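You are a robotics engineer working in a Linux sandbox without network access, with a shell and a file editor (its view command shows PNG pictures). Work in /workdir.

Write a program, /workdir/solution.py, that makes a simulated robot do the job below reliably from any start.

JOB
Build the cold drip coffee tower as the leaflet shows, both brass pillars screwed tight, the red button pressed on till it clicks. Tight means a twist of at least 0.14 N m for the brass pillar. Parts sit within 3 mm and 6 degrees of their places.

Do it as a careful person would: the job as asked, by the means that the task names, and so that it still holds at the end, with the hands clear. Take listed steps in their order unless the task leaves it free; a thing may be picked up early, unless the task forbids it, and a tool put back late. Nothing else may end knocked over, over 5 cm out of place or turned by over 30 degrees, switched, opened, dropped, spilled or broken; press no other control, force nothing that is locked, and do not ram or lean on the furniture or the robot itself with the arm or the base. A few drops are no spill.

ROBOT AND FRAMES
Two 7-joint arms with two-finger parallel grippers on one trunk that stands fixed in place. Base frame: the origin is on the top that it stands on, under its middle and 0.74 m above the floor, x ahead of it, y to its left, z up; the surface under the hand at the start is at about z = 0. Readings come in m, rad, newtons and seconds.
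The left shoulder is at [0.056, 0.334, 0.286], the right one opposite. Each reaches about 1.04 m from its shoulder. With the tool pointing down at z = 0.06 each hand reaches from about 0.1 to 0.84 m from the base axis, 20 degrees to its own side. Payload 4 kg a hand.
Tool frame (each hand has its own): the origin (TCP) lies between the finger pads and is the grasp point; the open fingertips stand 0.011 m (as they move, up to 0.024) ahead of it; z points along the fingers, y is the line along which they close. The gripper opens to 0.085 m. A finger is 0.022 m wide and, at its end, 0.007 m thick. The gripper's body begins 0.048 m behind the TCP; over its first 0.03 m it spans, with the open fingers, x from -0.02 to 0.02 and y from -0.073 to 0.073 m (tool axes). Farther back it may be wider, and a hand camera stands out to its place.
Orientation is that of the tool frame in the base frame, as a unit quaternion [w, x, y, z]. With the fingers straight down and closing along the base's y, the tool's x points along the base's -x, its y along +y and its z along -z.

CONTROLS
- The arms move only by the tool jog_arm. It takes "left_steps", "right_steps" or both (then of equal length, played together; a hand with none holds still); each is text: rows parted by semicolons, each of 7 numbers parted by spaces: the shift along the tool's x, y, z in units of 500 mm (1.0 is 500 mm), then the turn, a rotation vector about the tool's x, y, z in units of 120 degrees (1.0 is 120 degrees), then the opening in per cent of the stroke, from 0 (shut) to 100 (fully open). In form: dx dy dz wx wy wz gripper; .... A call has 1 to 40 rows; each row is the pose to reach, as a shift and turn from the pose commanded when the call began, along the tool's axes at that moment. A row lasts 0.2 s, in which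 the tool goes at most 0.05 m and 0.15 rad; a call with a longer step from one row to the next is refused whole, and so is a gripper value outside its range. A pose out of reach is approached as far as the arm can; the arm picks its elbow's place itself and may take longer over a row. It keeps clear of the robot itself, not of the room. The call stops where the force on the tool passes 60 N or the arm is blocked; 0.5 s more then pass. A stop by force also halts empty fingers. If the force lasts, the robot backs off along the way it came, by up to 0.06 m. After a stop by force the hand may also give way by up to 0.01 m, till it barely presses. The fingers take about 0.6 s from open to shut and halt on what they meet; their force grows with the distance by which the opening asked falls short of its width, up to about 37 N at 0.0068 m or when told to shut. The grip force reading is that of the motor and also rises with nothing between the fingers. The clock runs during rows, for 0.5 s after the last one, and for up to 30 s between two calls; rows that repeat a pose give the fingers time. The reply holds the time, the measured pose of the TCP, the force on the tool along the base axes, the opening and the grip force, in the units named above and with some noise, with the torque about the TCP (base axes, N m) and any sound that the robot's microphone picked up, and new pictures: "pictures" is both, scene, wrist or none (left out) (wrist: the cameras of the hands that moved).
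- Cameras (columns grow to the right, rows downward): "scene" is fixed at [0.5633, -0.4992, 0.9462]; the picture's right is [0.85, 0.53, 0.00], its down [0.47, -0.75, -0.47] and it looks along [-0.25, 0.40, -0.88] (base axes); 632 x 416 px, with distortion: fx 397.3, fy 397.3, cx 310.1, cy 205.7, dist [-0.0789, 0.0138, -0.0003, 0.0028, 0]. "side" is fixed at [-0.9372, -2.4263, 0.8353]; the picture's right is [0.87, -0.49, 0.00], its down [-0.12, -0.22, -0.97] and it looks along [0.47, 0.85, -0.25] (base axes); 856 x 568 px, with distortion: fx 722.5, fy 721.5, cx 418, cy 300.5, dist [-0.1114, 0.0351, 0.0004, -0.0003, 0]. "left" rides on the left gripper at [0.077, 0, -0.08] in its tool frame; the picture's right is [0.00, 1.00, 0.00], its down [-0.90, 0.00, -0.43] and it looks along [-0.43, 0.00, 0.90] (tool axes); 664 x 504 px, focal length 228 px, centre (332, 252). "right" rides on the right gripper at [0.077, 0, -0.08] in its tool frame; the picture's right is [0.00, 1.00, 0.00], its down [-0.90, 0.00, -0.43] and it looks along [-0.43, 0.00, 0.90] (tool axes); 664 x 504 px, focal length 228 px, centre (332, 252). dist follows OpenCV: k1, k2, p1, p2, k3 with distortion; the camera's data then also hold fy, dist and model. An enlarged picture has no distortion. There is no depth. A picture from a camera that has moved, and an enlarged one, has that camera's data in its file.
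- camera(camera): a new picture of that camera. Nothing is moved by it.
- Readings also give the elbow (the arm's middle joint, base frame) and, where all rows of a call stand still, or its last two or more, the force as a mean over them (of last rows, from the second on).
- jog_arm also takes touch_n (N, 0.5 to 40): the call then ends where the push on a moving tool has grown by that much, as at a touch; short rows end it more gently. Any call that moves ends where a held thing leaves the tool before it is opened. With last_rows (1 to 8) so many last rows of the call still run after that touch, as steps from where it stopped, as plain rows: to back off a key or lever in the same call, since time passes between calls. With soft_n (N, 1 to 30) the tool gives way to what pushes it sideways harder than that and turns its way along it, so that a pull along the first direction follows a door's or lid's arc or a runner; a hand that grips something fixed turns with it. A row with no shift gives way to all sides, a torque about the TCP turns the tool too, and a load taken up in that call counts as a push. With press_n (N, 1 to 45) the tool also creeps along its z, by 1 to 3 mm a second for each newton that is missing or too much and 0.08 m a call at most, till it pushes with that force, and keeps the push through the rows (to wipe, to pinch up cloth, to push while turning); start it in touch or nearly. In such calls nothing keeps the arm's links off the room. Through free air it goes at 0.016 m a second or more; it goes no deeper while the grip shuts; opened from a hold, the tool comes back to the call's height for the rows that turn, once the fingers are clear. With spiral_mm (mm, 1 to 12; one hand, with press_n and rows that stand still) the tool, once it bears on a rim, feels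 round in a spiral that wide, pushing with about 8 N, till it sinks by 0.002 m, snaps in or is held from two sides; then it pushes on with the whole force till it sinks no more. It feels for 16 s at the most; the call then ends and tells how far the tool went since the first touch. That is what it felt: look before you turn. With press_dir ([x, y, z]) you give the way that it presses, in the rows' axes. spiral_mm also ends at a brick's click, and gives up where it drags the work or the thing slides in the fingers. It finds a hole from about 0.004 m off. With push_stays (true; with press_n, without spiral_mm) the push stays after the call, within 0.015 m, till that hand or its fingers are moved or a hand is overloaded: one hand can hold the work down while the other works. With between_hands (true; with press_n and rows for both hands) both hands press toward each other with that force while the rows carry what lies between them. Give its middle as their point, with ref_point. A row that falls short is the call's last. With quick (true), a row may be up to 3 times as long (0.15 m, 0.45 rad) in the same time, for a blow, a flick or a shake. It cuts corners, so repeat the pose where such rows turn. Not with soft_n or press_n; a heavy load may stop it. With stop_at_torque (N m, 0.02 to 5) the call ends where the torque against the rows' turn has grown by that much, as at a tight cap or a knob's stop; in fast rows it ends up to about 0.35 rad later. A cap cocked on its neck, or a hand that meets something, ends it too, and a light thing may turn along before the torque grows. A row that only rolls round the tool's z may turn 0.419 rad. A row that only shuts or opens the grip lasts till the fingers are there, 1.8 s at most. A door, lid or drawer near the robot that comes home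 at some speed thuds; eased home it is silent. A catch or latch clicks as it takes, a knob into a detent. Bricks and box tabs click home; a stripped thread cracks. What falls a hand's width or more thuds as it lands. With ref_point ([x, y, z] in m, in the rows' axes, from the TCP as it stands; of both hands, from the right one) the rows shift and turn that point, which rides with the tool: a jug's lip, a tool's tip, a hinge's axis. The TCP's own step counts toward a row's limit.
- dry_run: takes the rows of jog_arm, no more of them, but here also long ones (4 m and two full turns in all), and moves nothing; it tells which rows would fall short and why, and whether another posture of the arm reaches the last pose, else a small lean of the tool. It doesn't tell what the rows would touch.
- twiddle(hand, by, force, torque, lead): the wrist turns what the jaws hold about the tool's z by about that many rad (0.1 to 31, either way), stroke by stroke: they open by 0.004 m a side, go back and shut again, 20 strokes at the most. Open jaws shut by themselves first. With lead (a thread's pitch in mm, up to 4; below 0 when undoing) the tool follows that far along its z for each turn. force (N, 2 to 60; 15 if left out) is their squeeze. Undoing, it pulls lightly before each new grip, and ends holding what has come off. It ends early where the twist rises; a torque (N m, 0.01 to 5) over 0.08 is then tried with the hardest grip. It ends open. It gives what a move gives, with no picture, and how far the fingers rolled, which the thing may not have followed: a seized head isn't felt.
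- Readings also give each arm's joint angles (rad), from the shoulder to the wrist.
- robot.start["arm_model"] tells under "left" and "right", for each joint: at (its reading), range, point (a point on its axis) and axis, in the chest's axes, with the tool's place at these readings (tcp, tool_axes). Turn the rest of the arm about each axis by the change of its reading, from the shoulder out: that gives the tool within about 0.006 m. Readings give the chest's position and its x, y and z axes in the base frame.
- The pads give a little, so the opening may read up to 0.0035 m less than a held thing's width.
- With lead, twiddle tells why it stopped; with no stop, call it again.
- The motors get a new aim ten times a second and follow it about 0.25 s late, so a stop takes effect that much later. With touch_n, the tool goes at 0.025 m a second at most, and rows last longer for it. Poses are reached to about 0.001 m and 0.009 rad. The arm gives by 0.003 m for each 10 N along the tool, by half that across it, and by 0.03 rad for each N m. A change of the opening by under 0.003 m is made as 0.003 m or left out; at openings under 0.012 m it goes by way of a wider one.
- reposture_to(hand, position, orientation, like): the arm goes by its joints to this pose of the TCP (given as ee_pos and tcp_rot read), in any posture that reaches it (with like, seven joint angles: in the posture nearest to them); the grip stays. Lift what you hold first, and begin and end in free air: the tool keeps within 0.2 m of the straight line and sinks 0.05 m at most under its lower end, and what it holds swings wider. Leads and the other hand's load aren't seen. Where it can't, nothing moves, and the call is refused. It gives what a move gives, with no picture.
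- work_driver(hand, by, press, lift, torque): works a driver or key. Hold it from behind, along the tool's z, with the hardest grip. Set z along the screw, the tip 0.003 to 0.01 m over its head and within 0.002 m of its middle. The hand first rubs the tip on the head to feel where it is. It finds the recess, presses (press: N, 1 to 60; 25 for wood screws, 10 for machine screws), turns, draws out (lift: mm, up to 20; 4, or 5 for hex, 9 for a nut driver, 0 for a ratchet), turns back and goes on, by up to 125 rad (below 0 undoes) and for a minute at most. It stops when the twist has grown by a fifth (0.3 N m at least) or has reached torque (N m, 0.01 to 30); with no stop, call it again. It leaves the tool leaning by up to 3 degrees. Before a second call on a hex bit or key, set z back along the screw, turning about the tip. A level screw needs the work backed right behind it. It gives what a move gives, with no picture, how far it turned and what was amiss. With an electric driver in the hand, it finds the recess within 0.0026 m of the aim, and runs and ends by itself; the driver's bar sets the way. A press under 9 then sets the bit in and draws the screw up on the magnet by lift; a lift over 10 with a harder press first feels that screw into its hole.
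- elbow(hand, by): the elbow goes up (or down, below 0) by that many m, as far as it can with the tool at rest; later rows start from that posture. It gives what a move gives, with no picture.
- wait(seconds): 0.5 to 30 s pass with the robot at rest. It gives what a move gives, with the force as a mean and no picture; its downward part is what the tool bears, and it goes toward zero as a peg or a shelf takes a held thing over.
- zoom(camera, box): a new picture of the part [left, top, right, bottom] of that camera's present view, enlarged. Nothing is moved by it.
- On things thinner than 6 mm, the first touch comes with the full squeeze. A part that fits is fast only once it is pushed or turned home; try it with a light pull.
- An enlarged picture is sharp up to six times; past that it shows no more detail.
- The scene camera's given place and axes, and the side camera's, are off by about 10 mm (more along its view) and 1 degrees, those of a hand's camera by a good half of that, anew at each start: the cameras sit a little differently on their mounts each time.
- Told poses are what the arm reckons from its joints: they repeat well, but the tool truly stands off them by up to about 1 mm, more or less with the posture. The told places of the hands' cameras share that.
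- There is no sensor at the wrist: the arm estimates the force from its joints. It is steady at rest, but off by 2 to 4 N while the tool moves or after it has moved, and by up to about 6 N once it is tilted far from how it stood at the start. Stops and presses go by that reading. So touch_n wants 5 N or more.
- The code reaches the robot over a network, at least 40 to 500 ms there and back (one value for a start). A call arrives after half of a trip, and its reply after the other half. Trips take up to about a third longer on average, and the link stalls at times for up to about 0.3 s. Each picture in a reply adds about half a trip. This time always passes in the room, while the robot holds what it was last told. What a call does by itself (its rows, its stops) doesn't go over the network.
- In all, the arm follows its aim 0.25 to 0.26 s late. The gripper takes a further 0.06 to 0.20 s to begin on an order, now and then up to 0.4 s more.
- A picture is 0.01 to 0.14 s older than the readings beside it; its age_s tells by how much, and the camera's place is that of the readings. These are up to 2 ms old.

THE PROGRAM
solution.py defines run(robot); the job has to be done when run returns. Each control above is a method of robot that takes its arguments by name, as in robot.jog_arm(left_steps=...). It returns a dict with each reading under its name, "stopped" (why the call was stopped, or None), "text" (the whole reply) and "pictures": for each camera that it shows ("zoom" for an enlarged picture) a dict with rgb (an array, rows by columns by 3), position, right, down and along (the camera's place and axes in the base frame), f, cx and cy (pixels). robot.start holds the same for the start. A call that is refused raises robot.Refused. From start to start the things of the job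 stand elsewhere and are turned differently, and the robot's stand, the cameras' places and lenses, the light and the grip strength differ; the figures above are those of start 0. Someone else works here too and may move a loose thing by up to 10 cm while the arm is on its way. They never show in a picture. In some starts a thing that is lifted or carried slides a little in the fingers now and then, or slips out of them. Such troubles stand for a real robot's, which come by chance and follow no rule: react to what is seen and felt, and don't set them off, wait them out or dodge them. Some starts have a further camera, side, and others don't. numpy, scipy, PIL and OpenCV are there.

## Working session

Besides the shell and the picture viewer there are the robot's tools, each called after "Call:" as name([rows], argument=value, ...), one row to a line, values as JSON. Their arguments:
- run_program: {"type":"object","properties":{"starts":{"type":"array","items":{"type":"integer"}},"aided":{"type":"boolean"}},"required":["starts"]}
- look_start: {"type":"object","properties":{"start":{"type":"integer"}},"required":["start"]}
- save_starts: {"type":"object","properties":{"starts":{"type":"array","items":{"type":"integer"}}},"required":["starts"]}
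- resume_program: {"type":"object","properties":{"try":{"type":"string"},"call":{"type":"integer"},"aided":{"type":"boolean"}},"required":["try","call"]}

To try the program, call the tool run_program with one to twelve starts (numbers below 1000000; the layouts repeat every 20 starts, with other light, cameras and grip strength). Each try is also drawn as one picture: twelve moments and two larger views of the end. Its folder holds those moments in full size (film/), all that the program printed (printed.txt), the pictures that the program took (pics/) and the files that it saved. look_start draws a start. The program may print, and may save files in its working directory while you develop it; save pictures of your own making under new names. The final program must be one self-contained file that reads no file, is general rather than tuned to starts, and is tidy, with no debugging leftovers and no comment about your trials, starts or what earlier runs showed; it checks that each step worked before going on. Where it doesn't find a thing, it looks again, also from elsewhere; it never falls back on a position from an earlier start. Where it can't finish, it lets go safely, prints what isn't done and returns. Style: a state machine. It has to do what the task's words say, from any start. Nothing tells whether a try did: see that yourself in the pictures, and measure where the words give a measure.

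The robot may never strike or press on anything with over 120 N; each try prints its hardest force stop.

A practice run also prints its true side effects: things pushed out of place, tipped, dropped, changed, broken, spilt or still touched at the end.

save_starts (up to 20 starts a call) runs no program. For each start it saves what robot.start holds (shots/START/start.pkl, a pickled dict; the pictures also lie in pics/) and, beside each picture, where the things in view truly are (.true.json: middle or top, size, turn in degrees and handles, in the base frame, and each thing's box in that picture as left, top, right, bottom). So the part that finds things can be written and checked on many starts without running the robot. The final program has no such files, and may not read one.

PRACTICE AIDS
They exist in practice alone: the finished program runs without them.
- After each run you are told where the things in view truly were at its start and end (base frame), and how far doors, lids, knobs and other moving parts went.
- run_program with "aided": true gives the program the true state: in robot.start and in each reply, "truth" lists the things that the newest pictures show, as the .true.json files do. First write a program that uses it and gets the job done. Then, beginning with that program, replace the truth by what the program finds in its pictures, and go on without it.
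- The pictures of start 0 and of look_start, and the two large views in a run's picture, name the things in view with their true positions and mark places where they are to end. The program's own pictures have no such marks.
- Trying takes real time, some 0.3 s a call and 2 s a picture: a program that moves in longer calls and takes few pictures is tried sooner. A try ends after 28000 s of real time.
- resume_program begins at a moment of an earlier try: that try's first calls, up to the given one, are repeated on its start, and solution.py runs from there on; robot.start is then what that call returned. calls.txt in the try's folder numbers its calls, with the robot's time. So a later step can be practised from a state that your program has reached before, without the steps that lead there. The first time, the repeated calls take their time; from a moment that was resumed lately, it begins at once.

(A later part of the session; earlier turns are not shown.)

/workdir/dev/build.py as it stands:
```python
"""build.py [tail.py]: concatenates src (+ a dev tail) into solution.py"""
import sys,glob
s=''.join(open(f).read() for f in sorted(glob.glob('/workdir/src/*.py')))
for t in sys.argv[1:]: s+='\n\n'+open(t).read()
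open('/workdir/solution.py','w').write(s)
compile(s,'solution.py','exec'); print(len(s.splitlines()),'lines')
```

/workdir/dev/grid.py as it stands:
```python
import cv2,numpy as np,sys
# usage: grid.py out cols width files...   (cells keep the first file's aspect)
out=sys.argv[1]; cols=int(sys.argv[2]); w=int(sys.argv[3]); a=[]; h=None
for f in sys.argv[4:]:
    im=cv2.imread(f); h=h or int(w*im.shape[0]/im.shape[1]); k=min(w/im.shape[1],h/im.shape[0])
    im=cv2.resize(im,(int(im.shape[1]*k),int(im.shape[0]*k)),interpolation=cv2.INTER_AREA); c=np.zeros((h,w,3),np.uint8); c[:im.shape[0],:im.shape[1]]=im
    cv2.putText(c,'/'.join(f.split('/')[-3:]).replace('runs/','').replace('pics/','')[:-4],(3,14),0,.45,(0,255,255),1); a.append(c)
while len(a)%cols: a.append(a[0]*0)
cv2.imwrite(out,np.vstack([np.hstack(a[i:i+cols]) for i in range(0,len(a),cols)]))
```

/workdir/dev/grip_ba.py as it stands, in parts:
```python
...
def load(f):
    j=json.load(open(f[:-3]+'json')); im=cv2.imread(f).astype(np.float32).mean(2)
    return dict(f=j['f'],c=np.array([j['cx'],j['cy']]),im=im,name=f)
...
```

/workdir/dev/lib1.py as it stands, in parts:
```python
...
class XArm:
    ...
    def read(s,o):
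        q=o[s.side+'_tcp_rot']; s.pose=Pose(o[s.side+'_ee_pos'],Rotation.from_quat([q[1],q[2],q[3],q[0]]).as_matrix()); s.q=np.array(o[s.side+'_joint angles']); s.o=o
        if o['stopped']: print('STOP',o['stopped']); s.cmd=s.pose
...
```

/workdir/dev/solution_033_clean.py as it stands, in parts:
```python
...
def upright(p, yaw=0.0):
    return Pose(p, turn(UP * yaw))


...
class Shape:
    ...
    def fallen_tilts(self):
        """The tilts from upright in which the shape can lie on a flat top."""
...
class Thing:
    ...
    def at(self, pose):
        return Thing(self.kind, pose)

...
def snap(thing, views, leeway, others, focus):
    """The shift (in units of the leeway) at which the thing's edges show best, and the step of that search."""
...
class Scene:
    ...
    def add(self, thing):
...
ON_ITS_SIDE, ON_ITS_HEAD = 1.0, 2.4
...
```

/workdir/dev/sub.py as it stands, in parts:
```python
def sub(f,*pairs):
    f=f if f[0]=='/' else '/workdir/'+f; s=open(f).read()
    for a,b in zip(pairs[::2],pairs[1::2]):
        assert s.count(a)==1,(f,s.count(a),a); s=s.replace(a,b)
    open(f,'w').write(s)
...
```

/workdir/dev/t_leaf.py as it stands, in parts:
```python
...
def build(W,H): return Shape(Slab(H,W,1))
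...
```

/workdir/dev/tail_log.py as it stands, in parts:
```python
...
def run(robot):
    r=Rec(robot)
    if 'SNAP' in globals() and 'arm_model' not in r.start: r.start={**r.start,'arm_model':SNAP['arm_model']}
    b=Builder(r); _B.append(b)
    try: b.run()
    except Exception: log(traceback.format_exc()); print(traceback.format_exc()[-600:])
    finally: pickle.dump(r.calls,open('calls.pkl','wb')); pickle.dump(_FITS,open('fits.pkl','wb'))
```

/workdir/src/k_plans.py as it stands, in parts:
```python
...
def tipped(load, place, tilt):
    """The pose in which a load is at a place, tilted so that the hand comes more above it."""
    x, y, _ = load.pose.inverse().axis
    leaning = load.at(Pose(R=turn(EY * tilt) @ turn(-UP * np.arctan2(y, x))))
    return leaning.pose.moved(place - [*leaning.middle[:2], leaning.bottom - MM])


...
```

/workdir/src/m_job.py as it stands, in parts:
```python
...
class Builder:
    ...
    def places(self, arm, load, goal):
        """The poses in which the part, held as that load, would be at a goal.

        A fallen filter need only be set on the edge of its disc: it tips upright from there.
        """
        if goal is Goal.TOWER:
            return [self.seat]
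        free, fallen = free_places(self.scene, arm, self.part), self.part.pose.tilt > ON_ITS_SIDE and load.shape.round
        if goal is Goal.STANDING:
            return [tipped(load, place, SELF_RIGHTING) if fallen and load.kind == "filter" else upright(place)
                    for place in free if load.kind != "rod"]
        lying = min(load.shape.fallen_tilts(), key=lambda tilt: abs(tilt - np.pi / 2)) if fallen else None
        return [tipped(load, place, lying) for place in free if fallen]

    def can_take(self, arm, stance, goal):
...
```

```bash
cd /workdir; python3 - <<'E'
import pickle,subprocess
S=pickle.load(open('runs/031_start122/snaps.pkl','rb')); print(list(S)); s=S[361]
open('/tmp/snap.py','w').write(f'SNAP={s!r}\nCALL0={s["call"]}\nSTOP_AFTER=8\n')
subprocess.run(['python3','dev/build.py','/tmp/snap.py','dev/tail_log.py'])
E
sed -n 358,364p runs/031_start122/calls.txt
```

```text
2540 lines
[35, 64, 79, 113, 139, 166, 198, 212, 244, 274, 289, 323, 336, 361, 375, 400, 418, 427, 429, 455, 484, 511, 544, 573, 586, 626, 632, 638, 653, 668, 713]
358 916.0 s jog_arm
359 921.4 s jog_arm
360 922.4 s jog_arm
361 924.2 s jog_arm
362 935.8 s jog_arm
363 943.0 s jog_arm
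364 943.0 s camera
```

Call:
resume_program(try="031_start122", call=361)

```text
start 122: the program ran to its end; ended at 1015 s after 54 calls; force stops 0; side effects: none; picture: runs/035_start122/film.png
truly, at the start (base frame, m): drip tower base middle [0.189, 0.051, 0.061], turned 2.0 degrees; cork coaster middle [0.181, 0.209, 0.021], turned -89.0 degrees; glass carafe middle [0.083, -0.099, 0.028], turned -94.0 degrees; carafe collar middle [0.513, -0.304, 0.007], turned -132.0 degrees; walnut deck middle [0.242, 0.37, 0.02], turned -89.0 degrees; walnut deck middle [0.332, 0.373, 0.02], turned -89.0 degrees; pillar finial middle [0.265, 0.251, 0.019], turned -89.0 degrees; pillar finial middle [0.182, 0.384, 0.019], turned 156.0 degrees; amber coffee chamber middle [0.346, -0.012, 0.026], turned 117.0 degrees; stem filter middle [0.295, -0.187, 0.03], turned -90.0 degrees; drip spreader middle [0.363, -0.162, 0.015], turned 104.0 degrees; drip valve seat middle [0.259, -0.279, 0.028], turned 144.0 degrees; valve rod middle [0.315, -0.337, 0.05], turned -90.0 degrees; blue water tank middle [0.119, -0.22, 0.023], turned -158.0 degrees; tank lid middle [0.375, -0.381, 0.015], turned 101.0 degrees; brass pillar middle [0.34, 0.253, 0.051], turned -89.0 degrees
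truly, at the end (base frame, m): drip tower base middle [0.189, 0.05, 0.061], turned 1.0 degrees; cork coaster middle [0.189, 0.052, 0.022], turned -109.0 degrees; glass carafe middle [0.19, 0.052, 0.052], turned 75.0 degrees; carafe collar middle [0.19, 0.052, 0.081], turned -62.0 degrees; walnut deck middle [0.189, 0.051, 0.104], turned -179.0 degrees; walnut deck middle [0.332, 0.373, 0.02], turned -89.0 degrees; pillar finial middle [0.265, 0.251, 0.019], turned -89.0 degrees; pillar finial middle [0.183, 0.384, 0.019], turned 156.0 degrees; amber coffee chamber middle [0.189, 0.051, 0.12], turned 123.0 degrees; stem filter middle [0.19, 0.051, 0.12], turned -50.0 degrees; drip spreader middle [0.364, -0.17, 0.015], turned 111.0 degrees; drip valve seat middle [0.259, -0.279, 0.028], turned 144.0 degrees; valve rod middle [0.315, -0.337, 0.05], turned -90.0 degrees; blue water tank middle [0.119, -0.22, 0.023], turned -158.0 degrees; tank lid middle [0.375, -0.381, 0.015], turned 101.0 degrees; brass pillar middle [0.247, 0.052, 0.151], turned -95.0 degrees
```

```bash
cd /workdir; cut -c1-200 runs/035_start122/log.txt; python3 dev/grid.py /tmp/g.png 4 330 $(ls runs/035_start122/f*.jpg | head -8)
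```

```text
== approach filter right #361 t0 real1548 cpu1 mb86
  #363 t933.9 elbow {'hand': 'left', 'by': 0.012148127763142336} p[250.5 271.1 200.8] F[0.9, 0.2, 1.2] w85.2 g0.1 
  plan right yaw 140 open 36 q [ 0.12  0.24 -0.12  2.22 -0.25  0.87 -0.75]
locate filter right #364 t941.0 real1574 cpu4 mb90
  fit#366 refind filter[ 217.4 -164.7   25.3] lean[ 42.3 -35.4] d[-1.5 -4.7 -0.2] tool-d[ 1.9  4.5 -0.3] ev[0.22]
  near 0.48 filter[ 215.2 -170.4   26.4] lean[ 47.5 -28.4]
  near 0.48 filter[ 215.2 -170.4   26.4] lean[ 47.5 -28.4]
  fit#366 refind filter[ 250.3 -191.3   15.2] lean[-47.5  28.4] d[-1.4  0.9  0.2] tool-d[-1.6  0.2  0.3] ev[0.15]
== approach filter right #366 t941.0 real1579 cpu5 mb140
  plan right yaw 149 open 36 q [ 0.18  0.25 -0.09  2.19 -0.21  0.9  -0.65]
locate filter right #367 t946.3 real1588 cpu8 mb140
  fit#369 refind filter[ 214.4 -169.3   25.5] lean[ 47.6 -28.3] d[-0.8  1.   0. ] tool-d[-1.2 -0.5  0.3] ev[0.54]
  near 0.38 filter[ 214.6 -170.    25.5] lean[ 49.1 -25.7]
  near 0.55 filter[ 215.  -169.8   26.4] lean[ 47.9 -27.9]
  fit#369 refind filter[ 248.7 -189.6   14.6] lean[-47.6  28.3] d[-2.3  1.4  0.3] tool-d[-2.7 -0.   0.4] ev[0.16]
pick filter right #369 t946.3 real1591 cpu8 mb140
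  fit#371 measure_part filter[ 214.5 -169.3   25.5] lean[ 47.6 -28.2] d[0.1 0.  0. ] tool-d[ 0. -0. -0.] ev[0.6]
  #373 t951.6 jog_arm {'touch_n': 12} p[ 257.3 -194.8   35.8] F[1.6, -1.3, 0.5] w35.7 g0.0 
  grip 11.1
carry filter right #375 t954.5 real1606 cpu9 mb140
  load#376 filter[ 223.6 -174.5   64.8] lean[ 47.6 -28.4] tool-d[ 0.  0. -0.] -0.0:[0.36] 0.1:[0.34]
  yaw 149 q [ 0.21  0.43 -0.12  2.34 -0.29  0.55 -0.61] grip 11.1
set_down filter right #377 t957.9 real1615 cpu9 mb140
  load#379 filter[ 507.4 -340.3   55.2] lean[ 16.  -28.1] tool-d[ 0. -0. -0.] 0.0:[0.37] -3.1:[0.36]
  #381 t970.8 jog_arm {'touch_n': 7.0} p[ 511.2 -346.6   61.1] F[1.1, -1.7, -3.4] w10.8 g25.9 stopped in row 25 (right hand): TOUCH
== approach filter right #383 t973.4 real1647 cpu10 mb140
  plan right yaw 60 open 36 q [ 0.01  0.49  0.05  1.73 -0.03  0.92 -2.04]
locate filter right #385 t982.2 real1661 cpu11 mb140
  fit#387 refind filter[ 506.5 -341.8   -0.1] lean[0. 0.] d[-1.1 -1.8 -0.1] tool-d[2.1 0.  0.1] ev[0.1]
  near 0.66 filter[ 502.8 -329.1    0.2] lean[0. 0.]
  fit#387 refind filter[ 503.5 -327.3   44.3] lean[ 0. -0.] d[0.7 1.9 0.1] tool-d[-1.9  0.3 -0.1] ev[0.05]
== approach filter right #387 t982.2 real1664 cpu12 mb147
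  plan right yaw 60 open 36 q [ 0.04  0.48  0.05  1.75 -0.03  0.91 -2.06]
locate filter right #388 t985.2 real1668 cpu13 mb147
  fit#390 refind filter[ 503.  -329.3    0. ] lean[0. 0.] d[ 0.2 -0.2  0. ] tool-d[ 0.1 -0.2 -0. ] ev[0.68]
  near 0.68 filter[ 503.  -329.3    0. ] lean[0. 0.]
  fit#390 refind filter[ 501.7 -329.8   44. ] lean[ 0. -0.] d[-1.3 -0.5 -0.1] tool-d[1.1 0.9 0.1] ev[-0.0]
pick filter right #390 t985.2 real1671 cpu13 mb147
  fit#392 measure_part filter[ 502.6 -329.2   -0. ] lean[0. 0.] d[-0.4  0.1 -0. ] tool-d[0.1 0.4 0. ] ev[0.63]
  #394 t989.3 jog_arm {'touch_n': 12} p[ 502.1 -329.2   58.9] F[1.8, -1.8, 1.9] w35.7 g0.1 
  grip 12.0
carry filter right #396 t992.1 real1683 cpu13 mb147
  load#397 filter[ 502.3 -328.8   39.7] lean[-0.1 -0.1] tool-d[ 0. -0.  0.] -0.1:[0.54] -1.0:[0.53]
  yaw 140 q [ 0.98  0.37 -0.56  1.53  0.2   1.3  -2.26] grip 12.0
align filter right #398 t997.3 real1695 cpu14 mb147
  load#399 filter[144.5  91.3 227.7] lean[0.  0.2] tool-d[-0. -0.  0.] -0.1:[0.66] -1.2:[0.64]
  fit#400 refit_tower deck[189.6  50.4  99.8] lean[0. 0.] yaw 1.4 d[-0. -0. -0.] tool-d[0. 0. 0.] ev[0.53]
  fit#401 measure_mate chamber[189.8  50.5  93.8] lean[0. 0.] d[-0.1 -0.1 -0. ] tool-d[-0.   0.1  0. ] ev[0.69]
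  #403 t1002.5 jog_arm {'touch_n': 7.0} p[191.6  50.9 212.6] F[-0.6, -1.0, 1.9] w12.0 g30.5 
  fit#405 side_view deck[189.1  50.6  99.4] lean[0. 0.] yaw 1.4 d[-0.6  0.1 -0.4] tool-d[-0.5  0.3  0.4] ev[0.55]
  load#405 filter[191.3  50.7 153.3] lean[-0.   0.3] tool-d[0.1 0.  0.2] -0.2:[0.68, 0.28] -0.2:[0.68, 0.28] 2.1:[0.64, 0.18] -0.2:[0.68, 0.28]
insert filter right #405 t1002.5 real1713 cpu15 mb147
  #406 t1004.0 jog_arm {'touch_n': 12} p[190.8  50.9 207.1] F[-0.1, -0.8, 1.0] w12.0 g29.8 
  #407 t1004.8 jog_arm {'touch_n': 12} p[190.9  50.7 208.4] F[0.2, -0.5, 0.9] w12.0 g29.4 
  #408 t1005.6 jog_arm {'touch_n': 12} p[189.7  49.7 208.3] F[0.8, -1.1, 0.0] w12.0 g30.6 
  #409 t1006.4 jog_arm {'touch_n': 12} p[189.7  50.  208.2] F[0.9, -0.9, 0.0] w12.0 g30.4 
  #410 t1010.8 jog_arm {'touch_n': 7.0} p[190.3  50.7 171.3] F[0.8, 0.0, -1.2] w12.0 g29.6 
  RESULT filter off [ 0.2 -0.  14.3]
release filter right #410 t1010.8 real1726 cpu15 mb147
verify filter right #412 t1013.1 real1729 cpu15 mb147
  fit#415 side_view deck[189.   50.6  99.4] lean[0. 0.] yaw 1.4 d[-0.6  0.1 -0.4] tool-d[-0.5  0.3  0.4] ev[0.53]
  fit#415 inspect filter[190.4  50.4  97.7] lean[-0.2  0.5] d[ 0.6 -0.1 -0. ] tool-d[ 0.6 -0.3  0. ] ev[0.67, 0.17]
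```

View /tmp/g.png

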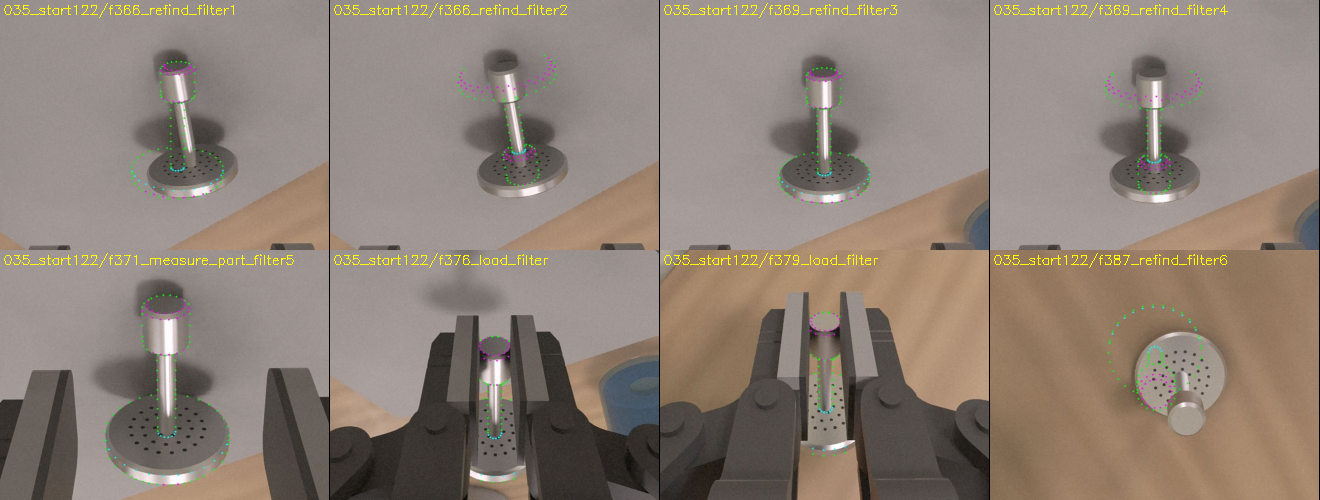

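```bash
cd /workdir; python3 - <<'E'
exec(open('dev/sub.py').read())
sub('src/m_job.py',
'''        lying = min(load.shape.fallen_tilts(), key=lambda tilt: abs(tilt - np.pi / 2)) if fallen else None
        return [tipped(load, place, lying) for place in free if fallen]
''','''        return [tipped(load, place, min(load.shape.fallen_tilts(), key=lambda tilt: abs(tilt - np.pi / 2)))
                for place in free if fallen]
''')
E
grep -n "def places" -A16 src/m_job.py; grep -n "def set_down" -A20 src/m_job.py; grep -n laid_down src/*.py; awk 'length>125{print FILENAME": "FNR": "length}' src/*.py; cat dev/mock_all.py; python3 - <<'E'
import pickle,glob,numpy as np
# tilts of the loose parts as they are known at the start
for d in sorted(glob.glob('/workdir/runs/03[24]_start*')):
    S=list(pickle.load(open(d+'/snaps.pkl','rb')).values())[0]
    print(d[-3:],[(k,round(float(np.degrees(np.arccos(min(1,R[2][2])))))) for k,p,R in S['loose'] if R[2][2]<.9995],end='; ')
E
```

```text
287:    def places(self, arm, load, goal):
288-        """The poses in which the part, held as that load, would be at a goal.
289-
290-        A fallen filter need only be set on the edge of its disc: it tips upright from there.
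291-        """
292-        if goal is Goal.TOWER:
293-            return [self.seat]
294-        free, fallen = free_places(self.scene, arm, self.part), self.part.pose.tilt > ON_ITS_SIDE and load.shape.round
295-        if goal is Goal.STANDING:
296-            return [tipped(load, place, SELF_RIGHTING) if fallen and load.kind == "filter" else upright(place)
297-                    for place in free if load.kind != "rod"]
298-        return [tipped(load, place, min(load.shape.fallen_tilts(), key=lambda tilt: abs(tilt - np.pi / 2)))
299-                for place in free if fallen]
300-
301-    def can_take(self, arm, stance, goal):
302-        """Whether the hand, in that stance, could take the part and bring it to the goal."""
303-        room = self.scene.room(arm, self.part, alone=True)
146:    def set_down(self):
147-        """Stands or lays the part on a free place of the table, or else puts it back, to take it anew."""
148-        arm, room = self.arm, self.scene.room(self.arm)
149-        places = [place for goal in (Goal.STANDING, Goal.LYING) for place in self.places(arm, arm.load, goal)]
150-        for place in (*places, self.part.pose):
151-            hands = placings(room, arm.load, place)
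152-            found = room.route([(hand.lifted(0.02 + arm.slack), arm.opening, [hand]) for hand in hands])
153-            if found:
154-                place = hands[found[0]] * arm.load.pose
155-                arm.travel(found[1])
156-                self.lookout.measure_load(arm)
157-                hand = place * arm.load.pose.inverse()
158-                arm.settle(hand.lifted(arm.aim.p[2] - hand.p[2]))
159-                arm.lower(hand.p[2] - 0.003)
160-                self.scene.add(self.part.at(place if place.tilt > ON_ITS_SIDE else upright(place.p)))
161-                self.let_go(TRAVEL_HEIGHT)
162-                return State.CHOOSE
163-        raise Trouble("the hand finds no way to put it down")
164-
165-    def align(self):
166-        """Measures the mates, brings the part just over them and measures how it sits in the fingers."""
"""mock_all.py [runs..]: plans every layout"""
import sys; _A=sys.argv[1:]
exec(open('/workdir/dev/mock.py').read())
RUNS=_A or ['013_start0']+[r.split('/')[-1] for r in sorted(glob.glob('/workdir/runs/02[01]_start*'))]+[f'019_start{i}' for i in(2,5,9,16)]
import io,contextlib,multiprocessing as mp
def one(r):
    f=io.StringIO(); t0=time.process_time()
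    with contextlib.redirect_stdout(f):
        b=mocked(r,0); b.run()
    L=f.getvalue().split('\n'); odd=[l.strip() for l in L if l and not(l.startswith('  ') and 'lean 0 -> ' in l and ('LOCATE' in l or 'ALIGN' in l))]
    return f'{r} rows {b.robot.rows} cpu {time.process_time()-t0:.0f}: '+' | '.join(odd).replace('approach ','a:').replace('carry ','c:').replace(' -> LOCATE','').replace(' -> ALIGN','').replace(' yaw ',' y').replace(' lean ',' L').replace(' left',' l').replace(' right',' r').replace('The tower is built.','OK')
with mp.Pool(2) as p:
    for o in p.imap(one,RUNS): print(o,flush=True)
131 []; 132 [('tank', 14)]; 133 [('tank', 11), ('collar', 24)]; 134 []; 135 []; 136 []; 137 []; 138 []; 139 [('lid', 11)]; 140 []; 151 []; 152 [('tank', 13)]; 153 [('tank', 11), ('collar', 23)]; 154 []; 155 []; 156 []; 157 []; 158 []; 159 [('lid', 9)]; 160 []; 
```

```bash
cd /workdir; python3 - <<'E'
exec(open('dev/sub.py').read())
sub('src/m_job.py',
'''                self.scene.add(self.part.at(place if place.tilt > ON_ITS_SIDE else upright(place.p)))
''','''                rights_itself = self.part.kind == "filter" and place.tilt < ON_ITS_SIDE
                self.scene.add(self.part.at(upright(place.p) if rights_itself else place))
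''')
E
OMP_NUM_THREADS=1 timeout 100 python3 /tmp/t_lie.py filter 0 3; OMP_NUM_THREADS=1 timeout 300 python3 dev/mock_all.py 034_start151 034_start152 034_start153 034_start159 | cut -c1-330; python3 dev/build.py; diff dev/solution_033_clean.py solution.py; cp solution.py dev/solution_036_clean.py
```

```text
0 at [ 0.33 -0.03  0.  ] az 6 cl 42: right lean -90 at [ 0.33 -0.03  0.01], down tilt 0, right lean 0 at [ 0.31 -0.16  0.03], OK [12s]
1 at [ 0.39 -0.14  0.01] az 119 cl 41: right lean -108 at [ 0.39 -0.14  0.02], down tilt 0, right lean 0 at [ 0.35 -0.19  0.03], OK [10s]
2 at [ 0.41 -0.08  0.01] az 68 cl 9: right lean -90 at [ 0.41 -0.08  0.02], down tilt 0, right lean 0 at [ 0.57 -0.29  0.02], OK [6s]
034_start151 rows 1211 cpu 45: a:first finial l y-50 L17 [7.4s] | c:first finial l y-140 L17 [0.5s] | OK
034_start152 rows 1127 cpu 32: a:tank r y41 L9 [0.8s] | c:tank r y140 L8 [0.4s] | a:button r y-90 L8 [1.2s] | c:button r y-80 L8 [0.4s] | OK
034_start153 rows 1231 cpu 36: a:carafe r y-40 L8 [1.3s] | c:carafe r y-50 L8 [0.5s] | a:collar r y-141 L18 [2.7s] | c:collar r y-70 L8 [0.5s] | MOCK: cannot follow l None | second pillar, align: the l arm stopped: mock | recover second pillar l y170 L0 -> CARRY [0.0s] | a:spreader r y30 L8 [1.1s] | c:spreader r y-50 L8 [0.5s] |
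034_start159 rows 1158 cpu 29: a:coaster l y40 L8 [1.1s] | c:coaster l y40 L8 [0.6s] | a:lid r y-176 L9 [1.2s] | OK
2416 lines
1435c1435
<     Step("spreader", "spreader", (CHAMBER_RIM,), 6, 6),
---
>     Step("spreader", "spreader", (CHAMBER_RIM,), 6, 6, centring=0.4),
1441,1442c1441,1442
<     Step("tank", "tank", (Mate("seat", 0, 40, 32),), 13.8, 13.8),
<     Step("lid", "lid", (Mate("tank", 0, 46, 33),), 7, 7, gate=ROD_TIP),
---
>     Step("tank", "tank", (Mate("seat", 0, 40, 32),), 13.8, 13.8, centring=0.5),
>     Step("lid", "lid", (Mate("tank", 0, 46, 33),), 7, 7, gate=ROD_TIP, centring=0.5),
1566c1566
< ON_ITS_SIDE, ON_ITS_HEAD = 1.0, 2.4
---
> SELF_RIGHTING, ON_ITS_SIDE, ON_ITS_HEAD = 0.6, 1.0, 2.4
1699,1701c1699,1700
< def laid_down(load, place):
<     """The pose in which a load lies on its side at a place, with the hand above it."""
<     tilt = min(load.shape.fallen_tilts(), key=lambda tilt: abs(tilt - np.pi / 2))
---
> def tipped(load, place, tilt):
>     """The pose in which a load is at a place, tilted so that the hand comes more above it."""
1703,1704c1702,1703
<     lying = load.at(Pose(R=turn(EY * tilt) @ turn(-UP * np.arctan2(y, x))))
<     return lying.pose.moved(place - [*lying.middle[:2], lying.bottom - MM])
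---
>     leaning = load.at(Pose(R=turn(EY * tilt) @ turn(-UP * np.arctan2(y, x))))
>     return leaning.pose.moved(place - [*leaning.middle[:2], leaning.bottom - MM])
2179c2178,2179
<                 self.scene.add(self.part.at(place))
---
>                 rights_itself = self.part.kind == "filter" and place.tilt < ON_ITS_SIDE
>                 self.scene.add(self.part.at(upright(place.p) if rights_itself else place))
2307c2307,2310
<         """The poses in which the part, held as that load, would be at a goal."""
---
>         """The poses in which the part, held as that load, would be at a goal.
> 
>         A fallen filter need only be set on the edge of its disc: it tips upright from there.
>         """
2310c2313
<         free = free_places(self.scene, arm, self.part)
---
>         free, fallen = free_places(self.scene, arm, self.part), self.part.pose.tilt > ON_ITS_SIDE and load.shape.round
2312,2313c2315,2318
<             return [upright(place) for place in free if load.kind != "rod"]
<         return [laid_down(load, place) for place in free if self.part.pose.tilt > ON_ITS_SIDE and load.shape.round]
---
>             return [tipped(load, place, SELF_RIGHTING) if fallen and load.kind == "filter" else upright(place)
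>                     for place in free if load.kind != "rod"]
>         return [tipped(load, place, min(load.shape.fallen_tilts(), key=lambda tilt: abs(tilt - np.pi / 2)))
>                 for place in free if fallen]
```

```bash
cd /workdir; OMP_NUM_THREADS=1 timeout 300 python3 dev/mock_all.py 034_start153 | cut -c300-700; grep -A14 "carry second pillar" runs/034_start153/log.txt | cut -c1-160; cmp solution.py dev/solution_036_clean.py && echo same
```

```text
| c:spreader r y-50 L8 [0.5s] | a:tank r y28 L23 [3.9s] | c:tank r y-31 L32 [0.5s] | OK
carry second pillar left #175 t385.0 real1044 cpu77 mb301
  load#176 pillar[393.5 299.5  48.6] lean[0.1 0.1] tool-d[-0. -0. -0.] -0.1:[0.56] -0.6:[0.52] -7.6:[0.29] -17.7:[0.19] -26.2:[0.12] -31.2:[0.2]
  yaw 110 q [-0.07 -0.32 -0.44  2.1  -0.14  1.33  0.9 ] grip 17.6
align second pillar left #177 t388.4 real1053 cpu78 mb301
  load#178 pillar[212.7 223.8 245.1] lean[0.2 0.1] tool-d[-0.  0.  0.] -0.0:[0.32] -0.5:[0.32] -7.6:[0.26] -17.7:[0.15] -26.0:[0.09] -32.0:[0.13]
  fit#179 refit_tower deck[236.4 109.9 100.6] lean[0. 0.] yaw 93.3 d[-0.4  0.4 -0.1] tool-d[-0.5  0.2  0.1] ev[0.76]
  fit#180 measure_mate base[235.8 109.6   0.6] lean[0. 0.] yaw 93.3 d[-0.4 -0.1  0. ] tool-d[-0.   0.4 -0. ] ev[0.48]
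  #182 t395.4 jog_arm {'touch_n': 7.0} p[233.2 167.3 183.3] F[1.3, 0.3, -2.5] w17.6 g21.9 
  fit#184 side_view deck[236.8 110.1 101.2] lean[0. 0.] yaw 93.3 d[0.4 0.2 0.6] tool-d[-0.  -0.4 -0.6] ev[0.55]
  load#184 pillar[233.3 167.  130.8] lean[0.  0.4] tool-d[ 0.3 -0.2 -1.1] 1.1:[0.16, 0.41] 1.1:[0.16, 0.41] 1.5:[0.19, 0.4] 1.0:[0.17, 0.4] -7.1:[0.21, 0.18] -1
insert second pillar left #184 t395.4 real1075 cpu79 mb301
  #185 t397.1 jog_arm {'touch_n': 12} p[232.8 167.3 177.5] F[1.5, -0.5, -2.4] w17.6 g21.7 
  #186 t399.0 jog_arm {'touch_n': 7.0} p[232.7 167.3 166.9] F[1.0, -1.5, -1.7] w17.6 g22.1 stopped in row 7 (left hand): TOUCH
  RESULT second pillar off [ 0.5 -0.1  5.8]
screw second pillar left #186 t399.0 real1082 cpu79 mb301
same
```

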